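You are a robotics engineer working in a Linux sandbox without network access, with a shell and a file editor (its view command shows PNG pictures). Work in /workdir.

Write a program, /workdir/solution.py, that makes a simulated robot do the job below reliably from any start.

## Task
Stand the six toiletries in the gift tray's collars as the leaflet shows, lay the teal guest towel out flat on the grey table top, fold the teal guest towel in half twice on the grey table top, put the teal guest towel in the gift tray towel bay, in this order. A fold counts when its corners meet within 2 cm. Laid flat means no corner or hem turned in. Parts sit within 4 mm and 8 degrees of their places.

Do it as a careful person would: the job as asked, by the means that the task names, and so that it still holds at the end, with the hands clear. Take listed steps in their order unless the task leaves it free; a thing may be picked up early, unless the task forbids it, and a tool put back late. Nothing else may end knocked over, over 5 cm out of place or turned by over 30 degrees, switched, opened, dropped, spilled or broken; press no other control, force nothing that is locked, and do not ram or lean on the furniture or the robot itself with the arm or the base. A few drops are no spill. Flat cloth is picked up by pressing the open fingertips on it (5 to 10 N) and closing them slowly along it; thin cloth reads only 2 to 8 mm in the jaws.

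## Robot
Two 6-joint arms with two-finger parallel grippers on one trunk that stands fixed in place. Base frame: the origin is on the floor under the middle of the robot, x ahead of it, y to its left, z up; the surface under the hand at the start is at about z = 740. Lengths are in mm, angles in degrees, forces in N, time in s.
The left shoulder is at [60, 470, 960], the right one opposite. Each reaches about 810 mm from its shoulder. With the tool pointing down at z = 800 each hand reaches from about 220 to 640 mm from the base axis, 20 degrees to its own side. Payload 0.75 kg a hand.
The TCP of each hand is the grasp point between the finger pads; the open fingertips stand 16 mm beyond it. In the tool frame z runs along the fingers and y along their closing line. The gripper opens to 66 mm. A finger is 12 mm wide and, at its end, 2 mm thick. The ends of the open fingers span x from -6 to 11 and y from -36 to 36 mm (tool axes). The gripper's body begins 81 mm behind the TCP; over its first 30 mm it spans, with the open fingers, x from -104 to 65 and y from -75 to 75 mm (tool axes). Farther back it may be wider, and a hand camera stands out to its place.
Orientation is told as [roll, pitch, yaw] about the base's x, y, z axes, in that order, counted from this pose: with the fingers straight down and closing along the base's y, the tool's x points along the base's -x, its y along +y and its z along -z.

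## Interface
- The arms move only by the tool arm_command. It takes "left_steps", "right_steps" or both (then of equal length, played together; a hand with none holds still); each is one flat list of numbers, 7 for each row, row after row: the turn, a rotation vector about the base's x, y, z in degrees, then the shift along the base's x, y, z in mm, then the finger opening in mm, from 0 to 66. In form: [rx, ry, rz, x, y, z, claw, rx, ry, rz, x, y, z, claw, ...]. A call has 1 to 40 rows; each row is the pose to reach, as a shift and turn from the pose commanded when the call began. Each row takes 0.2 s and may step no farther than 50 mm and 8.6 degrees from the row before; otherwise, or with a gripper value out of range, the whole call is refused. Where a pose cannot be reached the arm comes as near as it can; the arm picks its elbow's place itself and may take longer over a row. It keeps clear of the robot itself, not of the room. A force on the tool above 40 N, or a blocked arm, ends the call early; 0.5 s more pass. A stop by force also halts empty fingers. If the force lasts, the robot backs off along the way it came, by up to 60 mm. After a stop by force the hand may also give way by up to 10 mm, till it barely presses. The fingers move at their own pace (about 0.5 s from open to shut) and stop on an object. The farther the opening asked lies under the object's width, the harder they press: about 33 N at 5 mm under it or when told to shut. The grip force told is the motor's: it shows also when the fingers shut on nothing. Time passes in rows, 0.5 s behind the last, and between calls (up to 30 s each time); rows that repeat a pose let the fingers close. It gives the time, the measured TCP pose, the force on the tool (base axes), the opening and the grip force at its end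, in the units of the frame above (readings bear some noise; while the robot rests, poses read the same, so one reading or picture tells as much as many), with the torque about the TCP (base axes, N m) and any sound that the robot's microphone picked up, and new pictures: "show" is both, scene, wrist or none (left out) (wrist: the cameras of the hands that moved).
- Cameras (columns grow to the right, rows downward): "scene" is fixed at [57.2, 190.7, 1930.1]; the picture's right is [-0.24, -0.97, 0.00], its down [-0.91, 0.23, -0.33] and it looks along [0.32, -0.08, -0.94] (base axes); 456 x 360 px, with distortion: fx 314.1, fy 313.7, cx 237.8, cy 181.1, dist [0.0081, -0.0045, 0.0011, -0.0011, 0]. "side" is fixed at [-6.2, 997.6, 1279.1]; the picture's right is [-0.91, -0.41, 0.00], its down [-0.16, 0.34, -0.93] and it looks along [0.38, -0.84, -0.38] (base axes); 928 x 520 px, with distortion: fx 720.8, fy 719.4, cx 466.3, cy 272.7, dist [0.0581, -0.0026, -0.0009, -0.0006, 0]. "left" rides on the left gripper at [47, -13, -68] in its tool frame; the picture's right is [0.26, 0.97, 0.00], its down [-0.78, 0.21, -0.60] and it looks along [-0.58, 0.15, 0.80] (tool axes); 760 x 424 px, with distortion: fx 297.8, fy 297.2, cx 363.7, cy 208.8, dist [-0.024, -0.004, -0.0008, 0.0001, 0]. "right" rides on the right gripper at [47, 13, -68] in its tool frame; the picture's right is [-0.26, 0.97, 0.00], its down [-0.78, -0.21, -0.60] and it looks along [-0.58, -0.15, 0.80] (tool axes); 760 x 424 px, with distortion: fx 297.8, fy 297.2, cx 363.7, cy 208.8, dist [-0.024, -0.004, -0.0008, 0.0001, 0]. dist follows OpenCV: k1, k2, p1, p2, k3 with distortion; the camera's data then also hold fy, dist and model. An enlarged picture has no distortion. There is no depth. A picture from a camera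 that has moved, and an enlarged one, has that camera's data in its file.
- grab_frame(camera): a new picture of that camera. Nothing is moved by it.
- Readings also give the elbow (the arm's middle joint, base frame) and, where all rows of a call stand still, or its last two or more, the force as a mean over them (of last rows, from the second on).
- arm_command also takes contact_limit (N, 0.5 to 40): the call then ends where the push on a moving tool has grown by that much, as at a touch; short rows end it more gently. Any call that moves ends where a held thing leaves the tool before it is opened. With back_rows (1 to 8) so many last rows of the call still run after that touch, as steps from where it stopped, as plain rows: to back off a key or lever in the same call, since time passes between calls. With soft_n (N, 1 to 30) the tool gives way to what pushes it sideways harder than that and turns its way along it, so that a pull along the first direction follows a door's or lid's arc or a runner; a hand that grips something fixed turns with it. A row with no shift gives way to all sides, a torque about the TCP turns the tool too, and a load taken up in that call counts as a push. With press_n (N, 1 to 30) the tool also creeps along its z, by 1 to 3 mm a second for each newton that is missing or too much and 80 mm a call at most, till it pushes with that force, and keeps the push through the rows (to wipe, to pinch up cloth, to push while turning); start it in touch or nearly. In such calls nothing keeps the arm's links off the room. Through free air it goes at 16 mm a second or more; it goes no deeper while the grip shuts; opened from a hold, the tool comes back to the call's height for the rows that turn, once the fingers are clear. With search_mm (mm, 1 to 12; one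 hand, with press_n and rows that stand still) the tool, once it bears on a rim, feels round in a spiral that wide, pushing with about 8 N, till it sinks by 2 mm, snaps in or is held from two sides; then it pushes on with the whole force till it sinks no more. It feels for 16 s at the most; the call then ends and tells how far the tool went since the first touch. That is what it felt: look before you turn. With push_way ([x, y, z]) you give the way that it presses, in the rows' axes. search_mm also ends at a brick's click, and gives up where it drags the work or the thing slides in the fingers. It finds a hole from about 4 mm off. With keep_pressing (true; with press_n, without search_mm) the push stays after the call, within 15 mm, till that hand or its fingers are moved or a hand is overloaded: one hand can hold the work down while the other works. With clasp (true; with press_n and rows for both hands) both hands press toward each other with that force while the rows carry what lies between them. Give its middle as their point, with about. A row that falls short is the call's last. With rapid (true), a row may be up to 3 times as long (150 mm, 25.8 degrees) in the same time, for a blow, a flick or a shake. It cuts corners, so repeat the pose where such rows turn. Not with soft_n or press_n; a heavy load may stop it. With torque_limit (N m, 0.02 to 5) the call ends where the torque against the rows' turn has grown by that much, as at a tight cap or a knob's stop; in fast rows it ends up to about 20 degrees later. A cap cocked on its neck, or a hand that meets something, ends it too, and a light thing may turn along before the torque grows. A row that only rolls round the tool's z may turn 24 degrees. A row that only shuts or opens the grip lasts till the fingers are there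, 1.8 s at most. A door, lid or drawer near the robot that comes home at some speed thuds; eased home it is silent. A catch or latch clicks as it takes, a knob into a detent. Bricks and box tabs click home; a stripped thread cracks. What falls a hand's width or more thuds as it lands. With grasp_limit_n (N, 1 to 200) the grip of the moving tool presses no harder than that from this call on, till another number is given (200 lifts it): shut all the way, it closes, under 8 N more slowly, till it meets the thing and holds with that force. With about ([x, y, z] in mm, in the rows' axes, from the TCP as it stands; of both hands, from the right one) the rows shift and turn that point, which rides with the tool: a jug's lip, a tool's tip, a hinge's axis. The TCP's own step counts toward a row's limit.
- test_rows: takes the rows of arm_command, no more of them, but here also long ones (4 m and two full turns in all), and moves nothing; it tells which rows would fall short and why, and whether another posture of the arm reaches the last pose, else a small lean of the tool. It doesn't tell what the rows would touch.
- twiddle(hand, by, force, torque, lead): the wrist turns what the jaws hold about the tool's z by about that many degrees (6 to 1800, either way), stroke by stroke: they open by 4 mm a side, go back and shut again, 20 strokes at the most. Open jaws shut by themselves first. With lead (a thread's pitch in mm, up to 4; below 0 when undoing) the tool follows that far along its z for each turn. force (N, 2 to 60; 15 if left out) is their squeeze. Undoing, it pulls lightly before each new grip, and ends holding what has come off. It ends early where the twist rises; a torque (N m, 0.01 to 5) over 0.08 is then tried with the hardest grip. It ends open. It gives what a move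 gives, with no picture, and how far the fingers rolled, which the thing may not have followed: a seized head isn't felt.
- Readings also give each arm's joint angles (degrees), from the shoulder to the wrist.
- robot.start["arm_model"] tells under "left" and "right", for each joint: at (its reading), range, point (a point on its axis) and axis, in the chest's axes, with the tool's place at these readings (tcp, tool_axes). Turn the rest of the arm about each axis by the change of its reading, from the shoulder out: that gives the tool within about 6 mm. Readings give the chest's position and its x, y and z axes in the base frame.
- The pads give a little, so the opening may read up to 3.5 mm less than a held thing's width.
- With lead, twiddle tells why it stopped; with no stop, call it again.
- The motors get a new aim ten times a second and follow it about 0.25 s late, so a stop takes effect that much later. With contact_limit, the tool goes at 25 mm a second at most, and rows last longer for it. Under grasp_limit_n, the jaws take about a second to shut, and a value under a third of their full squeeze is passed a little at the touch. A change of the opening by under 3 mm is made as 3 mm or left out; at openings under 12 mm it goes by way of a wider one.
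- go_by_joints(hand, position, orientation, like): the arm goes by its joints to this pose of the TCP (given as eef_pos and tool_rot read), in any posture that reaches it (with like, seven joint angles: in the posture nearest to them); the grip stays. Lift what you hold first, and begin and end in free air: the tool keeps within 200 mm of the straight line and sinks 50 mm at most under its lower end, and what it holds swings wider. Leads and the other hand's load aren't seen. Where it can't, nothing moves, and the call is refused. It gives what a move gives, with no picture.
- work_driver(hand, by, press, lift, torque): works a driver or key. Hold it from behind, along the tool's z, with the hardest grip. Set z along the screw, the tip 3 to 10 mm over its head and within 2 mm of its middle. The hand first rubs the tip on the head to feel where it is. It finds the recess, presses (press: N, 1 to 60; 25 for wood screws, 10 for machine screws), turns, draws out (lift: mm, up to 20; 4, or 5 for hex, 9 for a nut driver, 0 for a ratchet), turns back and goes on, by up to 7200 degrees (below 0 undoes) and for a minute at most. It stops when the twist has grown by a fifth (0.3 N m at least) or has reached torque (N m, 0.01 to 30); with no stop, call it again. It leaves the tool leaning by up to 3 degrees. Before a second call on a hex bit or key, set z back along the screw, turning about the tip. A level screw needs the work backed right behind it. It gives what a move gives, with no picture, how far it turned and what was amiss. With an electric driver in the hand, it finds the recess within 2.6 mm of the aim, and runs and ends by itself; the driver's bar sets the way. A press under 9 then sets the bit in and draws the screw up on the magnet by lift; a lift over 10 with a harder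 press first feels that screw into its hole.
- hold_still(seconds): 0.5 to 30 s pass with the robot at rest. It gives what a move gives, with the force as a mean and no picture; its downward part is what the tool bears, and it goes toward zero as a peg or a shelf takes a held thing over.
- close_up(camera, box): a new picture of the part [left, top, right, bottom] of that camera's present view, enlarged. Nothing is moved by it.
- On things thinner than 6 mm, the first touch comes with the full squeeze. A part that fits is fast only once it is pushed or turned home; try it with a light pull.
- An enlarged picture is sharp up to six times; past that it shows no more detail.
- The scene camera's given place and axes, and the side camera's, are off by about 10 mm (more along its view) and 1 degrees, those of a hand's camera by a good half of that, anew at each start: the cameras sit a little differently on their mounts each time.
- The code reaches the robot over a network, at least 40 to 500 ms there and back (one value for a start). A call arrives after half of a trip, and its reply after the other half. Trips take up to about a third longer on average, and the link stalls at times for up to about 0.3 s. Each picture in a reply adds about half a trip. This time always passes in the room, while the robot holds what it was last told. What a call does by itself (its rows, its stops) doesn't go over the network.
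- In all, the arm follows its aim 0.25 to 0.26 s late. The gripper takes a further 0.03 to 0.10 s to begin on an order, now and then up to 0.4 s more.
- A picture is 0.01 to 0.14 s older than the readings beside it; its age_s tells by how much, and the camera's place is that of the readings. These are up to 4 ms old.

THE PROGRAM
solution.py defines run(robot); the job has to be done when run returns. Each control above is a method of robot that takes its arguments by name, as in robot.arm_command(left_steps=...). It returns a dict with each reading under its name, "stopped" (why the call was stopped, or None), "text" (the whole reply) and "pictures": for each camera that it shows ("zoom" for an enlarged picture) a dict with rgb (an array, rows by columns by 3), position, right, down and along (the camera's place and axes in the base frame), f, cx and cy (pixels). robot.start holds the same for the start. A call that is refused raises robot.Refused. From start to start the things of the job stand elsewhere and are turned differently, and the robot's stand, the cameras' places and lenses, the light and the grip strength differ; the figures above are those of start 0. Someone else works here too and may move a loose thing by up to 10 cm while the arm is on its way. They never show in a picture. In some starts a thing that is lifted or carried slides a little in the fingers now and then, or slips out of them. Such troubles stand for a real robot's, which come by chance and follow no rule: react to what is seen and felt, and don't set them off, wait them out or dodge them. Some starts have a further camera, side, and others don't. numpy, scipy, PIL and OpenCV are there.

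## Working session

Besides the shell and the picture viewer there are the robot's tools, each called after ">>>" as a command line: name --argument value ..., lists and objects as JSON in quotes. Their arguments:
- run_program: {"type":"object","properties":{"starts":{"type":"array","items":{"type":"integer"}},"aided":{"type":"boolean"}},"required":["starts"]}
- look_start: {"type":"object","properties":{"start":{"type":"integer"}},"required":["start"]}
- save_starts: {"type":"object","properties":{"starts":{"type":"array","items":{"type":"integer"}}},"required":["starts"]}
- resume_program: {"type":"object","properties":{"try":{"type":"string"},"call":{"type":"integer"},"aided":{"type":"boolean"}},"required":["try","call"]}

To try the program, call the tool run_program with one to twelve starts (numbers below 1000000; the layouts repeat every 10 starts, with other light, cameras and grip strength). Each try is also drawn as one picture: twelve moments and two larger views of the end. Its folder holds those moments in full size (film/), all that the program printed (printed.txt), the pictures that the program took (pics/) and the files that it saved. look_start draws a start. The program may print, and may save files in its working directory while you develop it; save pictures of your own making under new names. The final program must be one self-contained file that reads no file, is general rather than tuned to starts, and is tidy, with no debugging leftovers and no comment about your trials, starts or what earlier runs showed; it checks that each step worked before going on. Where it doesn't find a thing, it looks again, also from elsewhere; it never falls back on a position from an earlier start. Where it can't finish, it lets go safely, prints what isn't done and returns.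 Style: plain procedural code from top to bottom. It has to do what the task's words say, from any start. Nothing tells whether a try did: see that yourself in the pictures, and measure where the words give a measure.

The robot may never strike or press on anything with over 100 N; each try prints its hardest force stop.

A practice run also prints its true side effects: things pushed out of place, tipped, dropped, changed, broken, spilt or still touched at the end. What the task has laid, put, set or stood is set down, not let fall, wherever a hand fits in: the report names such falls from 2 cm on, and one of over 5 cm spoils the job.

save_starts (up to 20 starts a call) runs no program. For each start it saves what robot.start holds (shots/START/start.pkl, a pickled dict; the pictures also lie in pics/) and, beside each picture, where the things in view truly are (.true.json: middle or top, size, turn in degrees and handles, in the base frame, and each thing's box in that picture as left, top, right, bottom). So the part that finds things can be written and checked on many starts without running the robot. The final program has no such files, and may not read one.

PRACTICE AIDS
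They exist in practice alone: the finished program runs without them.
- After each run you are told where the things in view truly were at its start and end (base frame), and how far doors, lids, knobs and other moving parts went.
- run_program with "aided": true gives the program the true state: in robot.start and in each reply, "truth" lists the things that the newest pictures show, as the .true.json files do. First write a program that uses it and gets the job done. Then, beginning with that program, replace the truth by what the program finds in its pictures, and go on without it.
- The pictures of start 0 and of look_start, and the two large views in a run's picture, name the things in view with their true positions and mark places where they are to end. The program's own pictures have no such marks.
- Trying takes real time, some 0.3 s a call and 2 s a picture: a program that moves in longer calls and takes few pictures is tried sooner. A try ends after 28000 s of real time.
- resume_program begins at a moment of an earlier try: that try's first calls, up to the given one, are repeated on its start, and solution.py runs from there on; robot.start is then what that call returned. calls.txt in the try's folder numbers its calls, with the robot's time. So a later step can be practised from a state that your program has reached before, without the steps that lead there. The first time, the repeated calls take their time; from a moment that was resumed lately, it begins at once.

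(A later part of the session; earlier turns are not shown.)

```bash
cd /workdir; cat src/k_fold.py; cat exp/w17.py; cat exp/h2.py
```

```text
# ---------------------------------------------------------------- draping cloth that hangs by its crease

ALONG = block((0, 180), (0,), np.arange(-35, 43, 7))  # pinches whose fingers close along a hem
SQUARE_ON = block((-90, 90), (0,), (0, -10, 10))  # pinches whose fingers close across it
LEANS = [68, 60, 52, 44, 36, 28, 14, 0]


def COURSE(reach):
    return (-reach - 22, reach + 16), (-reach + 38, reach - 14), (-reach / 2 + 4, reach / 2 + 18), (-24, 32), (0, 14), (18, 40)


def can_be(hand, pose, points):
    return slack(hand, pose) > 3 and trunk_gap(hand, pose) > 0 and clearance(pose, hand_boxes(None, 12), points) > 12


def drape_path(hand, pose, source, target, reach, points):
    """The poses in which a hand lifts cloth that reaches that far down from its crease in the frame source, draws
    it down along the x of the frame target till the crease lies at that frame's point, and then backs off. The more
    it leans, the less the plies slide on each other. Gives (cost, poses); the cost is infinite if it cannot follow."""
    point, axes = chain(inverse(source), pose)
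    spin, course = wrap(bearing(target[1][:, 0]) - bearing(source[1][:, 0])), COURSE(reach)

    def stage(middle, lean, share=1.0):
        return chain((middle, turn(Z * spin * share) @ source[1]), (point, turn(Y * lean * share) @ axes))

    leans, middles = [], placed(target, np.insert(course, 1, 0, axis=1))
    for middle in middles[:-1]:
        leans.append(next((lean for lean in LEANS if can_be(hand, stage(middle, lean), points)), None))
        if leans[-1] is None:
            return np.inf, None
    lifted = raised(source, middles[0][2] + 20)[0]
    path = ([stage(lifted + share * (middles[0] + 20 * Z - lifted), leans[0], share) for share in np.linspace(0, 1, 5)]
            + [stage(middle, lean) for middle, lean in zip(middles, leans + leans[-1:])])
    smooth = np.abs(np.diff([read_joints(hand, pose) for pose in path], axis=0)).max() < 75
    return LEANS[0] - np.mean(leans) if smooth and all(can_be(hand, pose, points) for pose in path[:5]) else np.inf, path


def plan_drape(poses, targets, reach):
    """For hands at these poses, the best of the (cost, frame) targets and the paths to it; None if there is none."""
    points, best = obstacles(heap=False), (np.inf, None)
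    middle = np.mean([point for point, _ in poses.values()], axis=0)
    line = np.cross(Z, poses["left"][0] - poses["right"][0]) if len(poses) > 1 else next(iter(poses.values()))[1][:, 1]
    for cost, target in sorted(targets, key=lambda entry: entry[0]):
        for yaw in (bearing(line), bearing(-line)):
            spin, paths = abs(wrap(yaw - bearing(target[1][:, 0]))), {}
            total = cost + spin / 45 if len(poses) == 1 or spin < 60 else np.inf
            for hand in sorted(poses, reverse=True):
                if total < best[0]:
                    more, paths[hand] = drape_path(hand, poses[hand], (middle, turn(Z * yaw)), target, reach, points)
                    total += more
            best = min(best, (total, (target, paths)), key=lambda entry: entry[0])
    return best[1]


def free_places(yaws, xs, ys, reach, half_width):
    """The frames, of these, at which cloth of that size can be drawn down on the bare table."""
    points = obstacles(heap=False)
    points, corners = points[points[:, 2] < TABLE + 45], block((-reach - 8, 10), (-half_width, half_width), (0,))
    frames = [level_pose(values) for values in block(xs, ys, yaws)]
    return [frame for frame in frames if placed(frame, corners)[:, 0].min() > S["table edge"] + 5
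            and not (np.abs(placed(inverse(frame), points)[:, :2] + [reach / 2 + 8, 0]) < [reach / 2 + 32, half_width + 15]).all(1).any()]


def let_go(clear):
    """Open the leaning hands with their lower fingers at rest, and take them away by these poses."""
    ups = {hand: axes[:, 1] * np.sign(axes[2, 1]) for hand, (_, axes) in clear.items()}
    together(*({hand: shifted(hand, 3.7 * row * up) for hand, up in ups.items()} for row in range(1, 5)), widen=8)
    together(clear, {hand: raised(pose, TABLE + 110) for hand, pose in clear.items()}, pace=14)


def drape(target, paths, reach):
    """Follow the paths and let the crease go; tells whether the hands kept it till then."""
    stages = [dict(zip(paths, poses)) for poses in zip(*paths.values())]
    together(*stages[:5], pace=20, rest=6)
    if not all(has_cloth(hand) for hand in paths):
        return False
    note('hangs')
    together(*stages[5:-1], pace=16)
    kept = all(has_cloth(hand) for hand in paths)
    note('laid')
    let_go(stages[-1])
    S["towel"] = at(placed(target, -reach / 2 * X), TABLE)
    note('free')
    return kept


# ---------------------------------------------------------------- folding

def midway(loop, hem):
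    """The spot in the middle of a hem, known by that hem and both its corners."""
    point = (hem["ends"][0]["point"] + hem["ends"][1]["point"]) / 2
    spot = spot_on(loop, point, hem["inward"], int(hem["length"] / 4) + 20)
    return moved(spot, ((point - spot["point"]) @ hem["along"]) * hem["along"], hem["inward"])


def lopsided(hand, plies):
    """How much more of the cloth trails on one side of the raised pinch than on the other."""
    view, (tip, axes) = look(hand), hand_pose(hand)
    ways = np.arange(-220, 221, 2.0)
    points = at(tip, TABLE + PLY * plies) + np.outer(ways, unit(axes[:, 1] * [1, 1, 0]))
    cloth = ways[sample(tint(view["rgb"], TEAL, 2.0), project(view, points[None]))[0] > 0.035]
    return (cloth.min(initial=0) + cloth.max(initial=0)) * unit(axes[:, 1] * [1, 1, 0])


def take_crease(poses, ends, gape, plies):
    """Look closely at each hand's two ends of the cloth, and pinch it up midway between them; tells whether it was caught."""
    goals, push = dict(poses), 4 + 3 * plies
    for hand in HANDS:
        S["arm"][hand]["claw"] = gape
        if hand not in poses:
            park(hand)
    for i in (0, 1):
        views = {hand: (point + 0.6 * axes[:, 1] * (axes[:, 1] @ (ends[hand][i]["point"] - point)) + 38 * Z, axes)
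                 for hand, (point, axes) in poses.items()}
        if i:
            together(views, pace=30)
        for hand in poses:
            if not i:
                travel(hand, within_reach(hand, views[hand]), pace=42)
            seen = sight_vertex(hand, ends[hand][i], TABLE + PLY * (plies - 0.3))
            if seen is None:
                return False
            goals[hand] = goals[hand][0] + (seen - ends[hand][i]["point"]) / 2 + 1.5 * (plies - 1) * Z, goals[hand][1]
    together({hand: raised(goal, TABLE + 40) for hand, goal in goals.items()}, pace=30)
    come_down(goals, gape, plies, push)
    log('   goals',[(h[0],poses[h][0][:2].round(1).tolist(),g[0].round(1).tolist(),hand_pose(h)[0].round(1).tolist()) for h,g in goals.items()])
    note('down')
    return gather({hand: 0 * X for hand in poses}, push)


def fold(poses, ends, gape, plies, targets, reach):
    """Lift the cloth by the line midway between its ends, so that the halves hang together, and draw it down at
    one of the targets. Gives that target, or None."""
    if not take_crease(poses, ends, gape, plies):
        return None
    poses = {hand: hand_pose(hand) for hand in poses}
    if len(poses) > 1:
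        taut = 3 * unit(poses["left"][0] - poses["right"][0])
        poses = {hand: (point + SIDE[hand] * taut, axes) for hand, (point, axes) in poses.items()}
    note('pinched')
    together({hand: (point + 45 * Z, axes) for hand, (point, axes) in poses.items()}, pace=12)
    note('tent'); log('   lopsided',[(h[0],lopsided(h,plies)) for h in poses])
    plan = plan_drape(poses, targets, reach)
    log('   plan',plan and (plan[0][0],bearing(plan[0][1][:,0]),[[round(np.degrees(np.arcsin(abs(q[1][2,1])))) for q in p[5:10]] for p in plan[1].values()]))
    return plan[0] if plan and drape(*plan, reach) else None


def side_hold(loop, hems):
    """The poses in which the hands can pinch the middles of the left and the right hem."""
    found = two_pinches(dict(left=midway(loop, hems[3]), right=midway(loop, hems[1])), 18, ALONG)
    return found and found[1]


def fold_once(loop, hems):
    """Fold the flat towel in half, its long hems on each other."""
    places = free_places((0, 170, 180, 190), np.arange(335, 456, 15), np.arange(35, 141, 15), 138, 178)
    targets = [(abs(wrap(bearing(axes[:, 0]), 180)) / 4 + length(point - [410, 110, TABLE]) / 30, (point, axes)) for point, axes in places]
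    return fold(side_hold(loop, hems), dict(left=hems[3]["ends"], right=hems[1]["ends"][::-1]), 40.0, 1, targets, 138)


def scoops(spot):
    """The poses in which the right hand can take the folded towel by this spot on its crease, the best first."""
    for dip in DIPS:
        options = [(cost + 50 - dip, pose) for cost, pose in pinches("right", spot, BITE[0] - 8, SQUARE_ON, dip)]
        if options and pinches("right", spot, BITE[0] - 30, SQUARE_ON[::3], 17):
            return [(cost, (point, axes)) for cost, (point, axes) in options]
    return []


DIPS = [40, 33]
BITE = [42, 18]


def fold_again(loop, hems):
    """Fold the doubled towel end on end, and lay it with its crease where the right hand can take it."""
    ends, sides = [midway(loop, hem) for hem in hems[1::2]], [midway(loop, hem) for hem in hems[::2]]
    along, middle = unit(ends[1]["point"] - ends[0]["point"]), (sides[0]["point"] + sides[1]["point"]) / 2
    middle += along * (((ends[0]["point"] + ends[1]["point"]) / 2 - middle) @ along)
    park("right")
    options = pinches("left", dict(point=middle, inward=np.cross(along, Z)), 0, ALONG)
    targets = []
    for point, axes in free_places(np.arange(180, 271, 15), np.arange(330, 431, 20), np.arange(20, 181, 20), 155, 80):
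        costs = [min([cost for cost, _ in scoops(dict(point=point + shift, inward=-axes[:, 0]))] + [np.inf])
                 for shift in (12 * X + 12 * Y, -8 * X)]
        targets += [(max(costs) / 2, (point, axes))] * bool(max(costs) < np.inf)
    return options and fold(dict(left=options[0][1]), dict(left=ends), 60.0, 2, targets, 155)


# ---------------------------------------------------------------- into the tray

def scoop(spot):
    """Take all four plies by their crease. The hand rolls while it closes, so that the outer finger stays on the
    table and gets under them. Tells whether they were caught."""
    options = scoops(spot)
    if not options:
        return False
    bite, height = BITE
    axes = options[0][1][1]
    jaws = unit(axes[:, 1] * [1, 1, 0]) * np.sign(axes[:, 1] @ spot["inward"])
    steepest = np.degrees(np.arcsin(abs(axes[2, 1])))

    def rolled(inner, width):
        dip, hinge = min(np.degrees(np.arcsin(height / width)), steepest), np.cross(jaws, Z)
        return inner - turn(hinge * dip) @ jaws * width / 2, turn(hinge * (dip - steepest)) @ axes

    point, start = rolled(spot["point"] + bite * spot["inward"] + height * Z, 62)
    if not touch_cloth(dict(right=(point - 7 * Z, start)), dict(right=spot), 62.0, 4):
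        return False
    note('scoop down')
    inner = hand_pose("right")[0] + 31 * start[:, 1] * np.sign(start[:, 1] @ jaws)
    go("right", *(rolled(inner, width) for width in range(58, 25, -4)), widen=-4, press_n=8, push_way=[0, 0, -1])
    return gather(dict(right=jaws), 8)


def lay_in(way):
    """Draw the towel, which the right hand holds by its crease and which trails behind it from that bearing, along
    the table, over the tray's rim and into the towel bay."""
    point, axes = hand_pose("right")
    start = placed(inverse(S["tray"]), point)
    corners = [point + 8 * Z] + [placed(S["tray"], np.array([BAY, y, z])) for y, z in (
        (max(start[1] - 110, TRAY_HALF + 95), 22), (TRAY_HALF + 90, 22), (TRAY_HALF + 35, 52), (0, 50), (-50, 34), (-70, 24))]
    tail, path = point - 105 * heading(way), []
    for first, last in zip(corners, corners[1:]):
        for spot in np.linspace(first, last, int(length(last - first) / 30) + 2)[1:]:
            tail = spot - 105 * heading(bearing(spot - tail))
            path.append(dict(right=(spot, turn(Z * wrap(bearing(spot - tail) - way)) @ axes)))
    pts=obstacles(heap=False); log('   plan',[(round(slack('right',p['right'])),round(trunk_gap('right',p['right'])),round(clearance(p['right'],hand_boxes(None,12),pts))) for p in path])
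    together(dict(right=(corners[0], axes)), *path, pace=16)
    kept = has_cloth("right")
    note('laid')
    let_go(dict(right=raised(shifted("right", -10 * Y), TABLE + 50)))
    S["towel"] = at(placed(S["tray"], BAY * X), TABLE)
    note('free')
    return kept
def drape_path(hand, pose, source, target, reach, points):
    point, axes = chain(inverse(source), pose)
    spin, course = wrap(bearing(target[1][:, 0]) - bearing(source[1][:, 0])), [c[:2] for c in PRM['course']]
    def stage(middle, lean, share=1.0):
        return chain((middle, turn(Z * spin * share) @ source[1]), (point, turn(Y * lean * share) @ axes))
    leans, middles = [], placed(target, np.insert(course, 1, 0, axis=1))
    for middle,(_,_,cap) in zip(middles,PRM['course']):
        leans.append(next((lean for lean in [cap]+LEANS if lean<=cap and can_be(hand, stage(middle, lean), points)), None))
        if leans[-1] is None: return np.inf, None
    lifted = raised(source, middles[0][2] + 20)[0]
    path = ([stage(lifted + share * (middles[0] + 20 * Z - lifted), leans[0], share) for share in np.linspace(0, 1, 5)]
            + [stage(middle, lean) for middle, lean in zip(middles, leans)])
    smooth = np.abs(np.diff([read_joints(hand, pose) for pose in path], axis=0)).max() < 75
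    log('   leans',leans,smooth,np.array([read_joints(hand,p) for p in path]).round().tolist())
    return 68 - max(leans[-2:]) if smooth and all(can_be(hand, pose, points) for pose in path[:5]) else np.inf, path
def report(tag,target,hand='left',pic=True):
    p=hand_pose(hand)[0]
    if pic: side(tag,((p[0]-110,p[0]+110),(p[1]-50,min(p[1]+190,820)),(TABLE-20,p[2]+30)))
    else: tc()
    C=placed(inverse(target),CC()); P=placed(inverse(target),p)
    o=[2,1,0,3] if target[1][1,0]<0 else [3,0,1,2]
    log('RES',tag,round(p[2]-TABLE),'ABCD',(C-at(P,0))[o].round().astype(int).tolist(),spreads().max().round(),opening(hand))
def drape(target,paths,reach):
    st=[dict(zip(paths,p)) for p in zip(*paths.values())]
    together(*st[:5],pace=20,rest=6); report('hang',target)
    k0=5
    for k in PRM['stops']:
        together(*st[k0:5+k+1],pace=PRM.get('pace',16)); report('s%d'%k,target); k0=5+k+1
    let_go(st[-1]); report('free',target); return True
def fold_again(loop, hems):
    ends, sides = [midway(loop, hem) for hem in hems[1::2]], [midway(loop, hem) for hem in hems[::2]]
    along, middle = unit(ends[1]["point"] - ends[0]["point"]), (sides[0]["point"] + sides[1]["point"]) / 2
    middle += along * (((ends[0]["point"] + ends[1]["point"]) / 2 - middle) @ along)
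    middle += PRM['offset']*unit(sides[1]["point"] - sides[0]["point"])
    park("right")
    options = pinches("left", dict(point=middle, inward=np.cross(along, Z)), 0, ALONG)
    return fold(dict(left=options[0][1]), dict(left=ends), PRM['gape'], 2, [(0,level_pose(PRM['target']))], 155)
def body(robot):
    spy_cloth(); log(PRM)
    views=[look(h) for h in HANDS]; loop=outline_of(towel_map(views,TABLE+PLY/2,2.0),MAP_LOW,2.0); hems=oblong(loop)
    fold_again(loop,hems)
def run(robot):
    robot=Proxy(robot); resume(robot)
    try: body(robot)
    except Exception: log(traceback.format_exc()); print('failed')
    log('END',robot.n); dump(); save_state('state.pkl')
def CC(): return tc(False)[S['order']]
def spreads():
    C=tc(False)[:,:2]; d=np.linalg.norm(C[:,None]-C,axis=2); return d
def rel(frame):
    C=placed(inverse(frame),CC())[:,:2]; return [spreads().max().round(1),(C-C.mean(0)).round().astype(int).tolist()]
PICS=[None]
def note(tag):
    if PICS[0] and re.search(PICS[0],tag): 
        c=hand_pose('right' if tag.startswith(('sc','ov')) or not (has_cloth('left') or S['arm']['left']['claw']<40) else 'left')[0]; side(tag,((c[0]-130,c[0]+150),(c[1]-150,c[1]+150),(TABLE,TABLE+150)))
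    else: tc()
    C=CC(); log('   ST',tag,[(h[0],hand_pose(h)[0].round().tolist(),opening(h)) for h in HANDS],C.round().astype(int).tolist(),'top',true('towel')['top_z'])
import re
def crease_of(loop,frame):
    hems=[h for h in hems_of(loop) if h['inward']@frame[1][:,0]<-0.9]
    return hems and midway(loop,hems[0])
def folds(loop,hems):
    C=tc(); S['order']=[np.linalg.norm(C-h['ends'][0]['point'],axis=1).argmin() for h in hems]
    frame=fold_once(loop,hems)
    if not frame: log('RES1 failed'); return
    C=placed(inverse(frame),CC())[:,:2]; s=np.sign(frame[1][0,0]); log('RES1 bottom-top',s*(C[3]-C[0]),s*(C[2]-C[1]))
    loop=survey_towel()[1]; hems=oblong(loop)
    if not hems: log('no oblong'); return
    frame=fold_again(loop,hems)
    if not frame: log('RES2 failed'); return
    log('RES2',*rel(frame))
    loop=survey_towel()[1]; spot=crease_of(loop,frame); S['frame']=frame
    if not spot or not scoop(spot): log('RES3 not scooped'); return
    note('scooped')
    ok=lay_in(bearing(-spot["inward"])); log('RES3',ok,*rel((S['tray'][0],turn(-90*Z)@S['tray'][1])),placed(inverse(S['tray']),np.array(true('towel')['centre'])))
```

```bash
cd /workdir; cat src/h_cloth.py src/i_hold.py
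```

```text
# ---------------------------------------------------------------- the towel's outline

TOWEL, PLY = (292.0, 351.0), 6.0


def outline_of(cloth, low, cell):
    """Points 2 mm apart around a map's patch, anticlockwise."""
    contour = max(cv2.findContours(cloth.astype(np.uint8), cv2.RETR_EXTERNAL, cv2.CHAIN_APPROX_NONE)[0], key=len)
    loop = low + cell * contour[:, 0, ::-1]
    loop = (np.roll(loop, 1, axis=0) + loop + np.roll(loop, -1, axis=0)) / 3
    loop = np.r_[loop, loop[:1]]
    way = np.r_[0, np.cumsum(np.linalg.norm(np.diff(loop, axis=0), axis=1))]
    marks = np.arange(0, way[-1], 2.0)
    return np.c_[np.interp(marks, way, loop[:, 0]), np.interp(marks, way, loop[:, 1]), np.full(len(marks), TABLE)]


def area_of(loop):
    """The share of the whole towel's area that the outline holds."""
    return cv2.contourArea(loop[:, :2].astype(np.float32)) / np.prod(TOWEL)


def spot_on(loop, point, inward, reach=28):
    """The outline's spot nearest to the point, with the direction inward and that many points of the rim either side."""
    rim = np.roll(loop, reach - np.linalg.norm(loop - point, axis=1).argmin(), axis=0)[:2 * reach + 1]
    return dict(point=rim[reach], inward=inward, rim=rim - rim[reach])


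def moved(spot, shift, inward):
    """A spot beside this one that is known by the same rim."""
    return dict(point=spot["point"] + shift, inward=inward, rim=spot["rim"] - shift)


def sharpened(vertex):
    """The vertex as the crossing of the two straight hems beside it, if it is a square corner."""
    arms = vertex["rim"][20::-1], vertex["rim"][36:]
    (a, b), (along_a, along_b) = (arm.mean(0) for arm in arms), (unit(arm[-7:].mean(0) - arm[:7].mean(0)) for arm in arms)
    sine = np.cross(along_b, along_a)[2]
    shift = a + along_a * np.cross(along_b, b - a)[2] / max(sine, 0.1)
    if sine < 0.93 or length(shift) > 11:
        return dict(vertex, square=False)
    steps = np.arange(0.0, 57, 2)[:, None]
    return dict(vertex, square=True, point=vertex["point"] + shift, rim=np.r_[along_a * steps[:0:-1], along_b * steps])


def vertices(loop, bluntest=150):
    """The outline's convex spots, each also with its index and its angle."""
    ahead, behind = (np.roll(loop, shift, axis=0) - loop for shift in (-18, 18))
    angles = np.degrees(np.arctan2(np.cross(ahead, behind)[:, 2], np.sum(ahead * behind, 1))) % 360
    least = np.min([np.roll(angles, shift) for shift in range(-12, 13)], axis=0)
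    return [sharpened(dict(spot_on(loop, loop[i], unit(unit(ahead[i]) + unit(behind[i]))), index=i, angle=angles[i]))
            for i in np.flatnonzero((angles == least) & (angles < bluntest))]


def hems_of(loop):
    """The straight stretches of the outline between two vertices, each with its ends, direction, length and bulge."""
    corners, hems = vertices(loop), []
    for first, last in zip(corners, corners[1:] + corners[:1]):
        run = np.roll(loop, -first["index"], axis=0)[:(last["index"] - first["index"]) % len(loop) + 1]
        span = last["point"] - first["point"]
        hem = dict(ends=(first, last), middle=run[len(run) // 2], along=unit(span), inward=np.cross(Z, unit(span)),
                   length=length(span), bulge=np.abs(np.cross(run - first["point"], unit(span))[:, 2]).max())
        if hem["bulge"] < 22 and hem["length"] > 90:
            hems.append(hem)
    return hems


def oblong(loop):
    """The near, right, far and left hem, if the outline has four straight ones with square corners; else None."""
    hems = hems_of(loop)
    if len(hems) != 4 or not all(end["square"] for hem in hems for end in hem["ends"]):
        return None
    first = int(np.argmax([hem["inward"][0] for hem in hems]))
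    return hems[first:] + hems[:first]


def shade(views, points, inward):
    """How much darker it is just outside the points than just inside them, as at a ply's edge that faces a camera."""
    darker = []
    for view in views:
        green = np.where(behind_fingers(view), np.nan, view["rgb"][..., 1]).astype(np.float32)
        outside, inside = (sample(green, project(view, points + offset * inward)) for offset in (-3, 6))
        darker.append(np.nan_to_num(1 - outside / (inside + 1)))
    return np.max(darker, axis=0)


def stand_off(middle):
    """Open both hands and take them high up on either side of the point, looking at it."""
    for hand in HANDS:
        S["arm"][hand]["claw"] = 66.0
    move({hand: [raised(hand_pose(hand), 880)] for hand in HANDS}, pace=42)
    for hand in HANDS if middle[1] > 0 else HANDS[::-1]:
        y = np.clip(middle[1], -120, 150) + SIDE[hand] * 290
        travel(hand, (np.array([np.clip(middle[0] - 60, 290, 330), y, 1130]), attitude(-SIDE[hand] * 88, 10)), pace=42)


def survey_towel():
    """Both hands' views of the towel, and its outline."""
    for _ in range(3):
        stand_off(S["towel"])
        views = [look(hand) for hand in HANDS]
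        cloth = towel_map(views, TABLE + PLY / 2, 2.0)
        if cloth.sum() < 1000:
            cloth = towel_map([look("scene")], TABLE + PLY, 2.0)
            if cloth.sum() < 1000:
                break
            views = []
        last, S["towel"] = S["towel"], at(MAP_LOW + 2.0 * np.argwhere(cloth).mean(0), TABLE)
        if views and length(S["towel"] - last) < 110:
            return views, outline_of(cloth, MAP_LOW, 2.0)
    raise GiveUp("the towel is nowhere to be seen")


# ---------------------------------------------------------------- holding cloth

ANY_WAY = block((0, 180), (0, -15, 15, -30, 30, -45, 45), (-30, -15, 0, 15, 30, 42))  # facing, askew and tilt of a pinch
ACROSS = block((-90, 90), np.arange(-40, 41, 10), (-15, 0, 15, 25, 33, 40))


def sight_vertex(hand, vertex, z):
    """Where the hand's camera has the vertex from close by; None if it is not there."""
    view, rim = look(hand), vertex["rim"]
    teal = np.minimum(tint(view["rgb"], TEAL, 2.0), 0.09) + np.where(behind_fingers(view), np.nan, 0).astype(np.float32)
    along = unit(rim[6:] - rim[:-6])
    pose, share, _ = fit_edges(view, (at(vertex["point"], z), np.eye(3)),
                               lambda _: [(teal, 0.02, rim[3:-3], along, np.cross(along, Z))],
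                               (16, 10, 6, 4), [0.05, 0.05, 3, 12, 12, 0.05], within=3)
    return at(pose[0], TABLE) if share > 0.4 else None


def yaw_of(hand):
    """Where the hand would face if it stood upright, counted on from where its arm points."""
    point, axes = hand_pose(hand)
    lean = np.cross(axes[:, 2], -Z)
    axes = turn(unit(lean) * np.degrees(np.arccos(-axes[2, 2]))) @ axes
    return facing(hand, point) + wrap(bearing(-axes[:, 0]) - facing(hand, point))


def leaning(hand, point, yaw, points):
    """The pose at the point, facing yaw, that leans no more than reach and room ask for."""
    outward, best = heading(facing(hand, point)), (-np.inf, None)
    for lean in range(0, 76, 5):
        for way in (outward, -X, X) if lean else (X,):
            pose = point, turn(np.cross(way, Z) * lean) @ attitude(yaw)
            margin = min(slack(hand, pose) - 10, trunk_gap(hand, pose) - 5, clearance(pose, hand_boxes(None, 10), points) - 12)
            best = max(best, (margin, pose), key=lambda entry: entry[0])
        if best[0] > 0:
            break
    return best[1]


def over(pose, height=70):
    """The pose from which the hand sees the spot that it is to pinch."""
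    return pose[0] + height * Z + (0.2 * height) * unit(pose[1][:, 0] * [1, 1, 0]), pose[1]


def pinches(hand, vertex, inset, ways=ANY_WAY, dip=0):
    """The poses in which the hand can pinch the cloth that far in from the vertex, as (cost, pose), the best first."""
    point, found = at(vertex["point"] + inset * vertex["inward"], TABLE + PLY), []
    points = np.r_[obstacles(heap=False), other_hand(hand)]
    for about, askew, tilt in ways:
        pose = point, turn(np.cross(vertex["inward"], Z) * dip) @ attitude(bearing(vertex["inward"]) + about + askew, tilt)
        spare = min(slack(hand, pose), slack(hand, over(pose)))
        if spare > 4 and min(trunk_gap(hand, pose), trunk_gap(hand, over(pose))) > 0:
            room = min(clearance(here, hand_boxes(None, 66), points) for here in (pose, over(pose)))
            if room > 5:
                found.append((abs(askew) / 15 + abs(tilt) / 20 + abs(read_joints(hand, pose)[5]) / 90
                              + max(0, 10 - spare) / 4 + max(0, 20 - room) / 8, pose))
    return sorted(found, key=lambda entry: entry[0])


def hands_apart(poses):
    """The gap between the two hands at these poses."""
    return clearance(poses["left"], hand_boxes(None, 66), placed(poses["right"], PALM_SKIN))


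def two_pinches(pair, *how):
    """The best poses for the left and the right hand on these two vertices, as (cost, poses); None if there are none."""
    options = [(a[0] + b[0], dict(left=a[1], right=b[1]))
               for b in pinches("right", pair["right"], *how)[:12] for a in pinches("left", pair["left"], *how)[:12]]
    for cost, poses in sorted(options, key=lambda entry: entry[0]):
        if hands_apart(poses) > 25 and hands_apart({hand: over(pose) for hand, pose in poses.items()}) > 15:
            return cost, poses
    return None


def best_pair(pairs, *how):
    """Of these (cost, spot, spot), the pair that the hands can best pinch, as (poses, spots); None if there is none."""
    best = np.inf, None
    for cost, *spots in sorted(pairs, key=lambda entry: entry[0]):
        pair = dict(zip(HANDS, sorted(spots, key=lambda spot: -spot["point"][1])))
        found = cost < best[0] and two_pinches(pair, *how)
        if found and cost + found[0] < best[0]:
            best = cost + found[0], (found[1], pair)
    return best[1]


def together(*stages, **options):
    """Take the hands through these stages, each of which has a pose for each hand; go on if cloth slips from one."""
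    for _ in range(3):
        stopped = move({hand: [stage[hand] for stage in stages] for hand in stages[0]}, **options)
        if "held thing" not in (stopped or ""):
            break
        gaps = [sum(length(pose[0] - hand_pose(hand)[0]) for hand, pose in stage.items()) for stage in stages]
        stages = stages[int(np.argmin(gaps)):]


def has_cloth(hand):
    return S["arm"][hand]["claw"] == 0 and opening(hand) > 1.0


def along_jaws(hand, way):
    """The part of a level direction that lies along the fingers' closing line."""
    line = unit(hand_pose(hand)[1][:, 1] * [1, 1, 0])
    return line * (line @ unit(way * [1, 1, 0]))


def press(slides, widths, push):
    """Press the fingertips on the cloth while they go through these openings and each hand follows them along its slide."""
    command(press_n=push, push_way=[0, 0, -1], **{hand + "_steps": [
        float(v) for width in widths for v in (0, 0, 0, *slide * (widths[0] - width) / 2, width)] for hand, slide in slides.items()})


def come_down(goals, gape, plies, push):
    """Set the fingertips, that far apart, on that many plies."""
    for hand in goals:
        S["arm"][hand]["claw"] = gape
    above = {hand: (point + (10 + PLY * plies) * Z, axes) for hand, (point, axes) in goals.items()}
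    together(above, pace=16)
    settle(above, within=2.5, tries=2)
    together(goals, pace=6)
    press({hand: 0 * X for hand in goals}, [gape] * 5, push)


def touch_cloth(goals, spots, gape, plies):
    """Look again at each hand's spot and press the open fingertips on the cloth there. Gives for each hand how far
    from its spot the inner finger is, or None if the cloth is not there."""
    for hand in HANDS:
        if hand not in goals and not has_cloth(hand):
            park(hand)
    try:
        for hand, pose in goals.items():
            S["arm"][hand]["claw"] = 66.0
            travel(hand, over(pose), pace=42)
    except GiveUp:
        return None
    seen = {hand: sight_vertex(hand, spots[hand], TABLE + PLY * (plies - 0.5)) for hand in goals}
    if any(point is None for point in seen.values()):
        return None
    come_down({hand: (point + seen[hand] - spots[hand]["point"] + 3 * (plies - 1) * Z, axes)
               for hand, (point, axes) in goals.items()}, gape, plies, 7 + (plies > 1))
    offsets = {}
    for hand in goals:
        tip = hand_pose(hand)[0]
        close = sight_vertex(hand, dict(spots[hand], point=seen[hand]), tip[2] + PLY * plies / 3)
        offsets[hand] = tip + gape / 2 * unit(along_jaws(hand, spots[hand]["inward"])) - (seen[hand] if close is None else close)
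    return offsets


def gather(slides, push):
    """Close the pressed fingertips along the cloth; tells whether all these hands caught it, and if not, lets go."""
    press(slides, [*np.linspace(S["arm"][next(iter(slides))]["claw"], 0, 9), 0], push)
    set_claws({hand: 0 for hand in slides})
    for hand in slides:
        S["arm"][hand]["lag"] = np.zeros(6)
    if all(has_cloth(hand) for hand in slides):
        return True
    release({hand: -slide for hand, slide in slides.items()})
    return False


def pinch(goals, spots, gape=40.0, plies=1):
    """Pinch the cloth up at each hand's spot. On several plies, and toward another hand, the inner finger stays
    where it is and pins the cloth. Gives how far from its spot that finger pressed, or None if nothing was caught."""
    offsets = touch_cloth(goals, spots, gape, plies)
    middle = np.mean([point for point, _ in goals.values()], axis=0)
    slides = {hand: spots[hand]["inward"] if plies > 1 else along_jaws(hand, middle - goals[hand][0]) for hand in goals}
    return offsets if offsets and gather(slides, 7 + (plies > 1)) else None


def choose_place():
    """Settle the flat towel's lane and the x of its near hem, so that the right hand can best reach its far hem."""
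    places = []
    for y, near, _ in block(np.arange(100, 161, 15), np.maximum((230, 221, 212), S["table edge"] + 12), (0,)):
        spots = [dict(point=np.array([near + TOWEL[0] + farther, y + aside - 150, TABLE]), inward=-X)
                 for farther, aside in ((-8, 0), (0, 0), (10, -8), (10, 8))]
        costs = [min([cost for cost, _ in pinches("right", spot, 8, ACROSS)] + [15]) for spot in spots]
        places.append((np.mean(costs) - near / 15, y, near))
    S["place"] = min(places)[1:]


def sweep(paths, spin=0.0, **options):
    """Take the fingertips, which hold cloth, through these points, and turn the hands by spin as far as they can."""
    points, poses = obstacles(heap=False), {}
    corners = {hand: [hand_pose(hand)[0], *path] for hand, path in paths.items()}
    counts = np.max([np.linalg.norm(np.diff(path, axis=0), axis=1) for path in corners.values()], axis=0) // 60 + 1
    for hand, path in corners.items():
        spots = np.concatenate([np.linspace(a, b, int(count) + 1)[1:] for a, b, count in zip(path, path[1:], counts)])
        ahead = facing(hand, path[-1])
        yaws = np.linspace(yaw_of(hand), np.clip(yaw_of(hand) + spin, ahead - 145, ahead + 145), len(spots) + 1)[1:]
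        poses[hand] = [leaning(hand, spot, yaw, points) for spot, yaw in zip(spots, yaws)]
    together(*(dict(zip(poses, stage)) for stage in zip(*poses.values())), **options)


def release(ways, comb=0, height=70):
    """Open the hands, each shifting its way so that the finger behind stays where it is. Let that finger comb
    the hem out by that many mm, and lift the hands off."""
    together(*({hand: shifted(hand, (4.5 * way + 0.7 * Z) * row) for hand, way in ways.items()} for row in range(1, 5)),
             widen=10.5)
    if comb:
        together({hand: shifted(hand, comb * way + 4 * Z) for hand, way in ways.items()}, pace=8)
    together({hand: shifted(hand, height * Z) for hand in ways}, pace=15)


def abreast(gap, *stages):
    """Paths for both hands, that far apart on either side of the towel's lane, through these (x, height)."""
    return {hand: [np.array([x, S["place"][0] + SIDE[hand] * gap / 2, TABLE + height]) for x, height in stages]
            for hand in HANDS}


def lift_abreast(gap, height):
    """Lift the cloth that both hands hold over the lane, turning them about their middle; tells whether both kept it."""
    left, right = (hand_pose(hand)[0] + 110 * Z for hand in HANDS)
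    (y, near), middle, span = S["place"], (left + right) / 2, left - right
    spin, shift = 90 - bearing(span), np.array([near + 110, y, TABLE + height]) - middle
    change = gap * heading(bearing(span)) - span
    sweep({hand: [middle + share * shift + SIDE[hand] * turn(Z * spin * share) @ (span + share * change) / 2
                  for share in (0, 0.25, 0.5, 0.75, 1)] for hand in HANDS}, spin, pace=26)
    return all(has_cloth(hand) for hand in HANDS)


def spread_out(gap, away):
    """Lift the cloth that both hands hold and draw it down on the table, away from the robot or toward it.
    Tells whether both hands kept it to the end."""
    y, near = S["place"]
    if away:
        start, end = near - 5, near + 278
        way = (start + 50, 220), (end - 30, 50)
    else:
        start, end = near + 302, near + 19
        way = (start - 85, 227), (end + 35, 50)
    if not lift_abreast(gap - 12, 360):
        return False
    sweep(abreast(gap, (start, 300), (start, 268)), pace=22, rest=5)
    if not all(has_cloth(hand) for hand in HANDS):
        return False
    sweep(abreast(gap, *way, (end, 12)), pace=30)
    release({hand: along_jaws(hand, SIDE[hand] * Y) for hand in HANDS})
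    S.update(towel=np.array([near + 150, y, TABLE]), laid=end)
    return True
```

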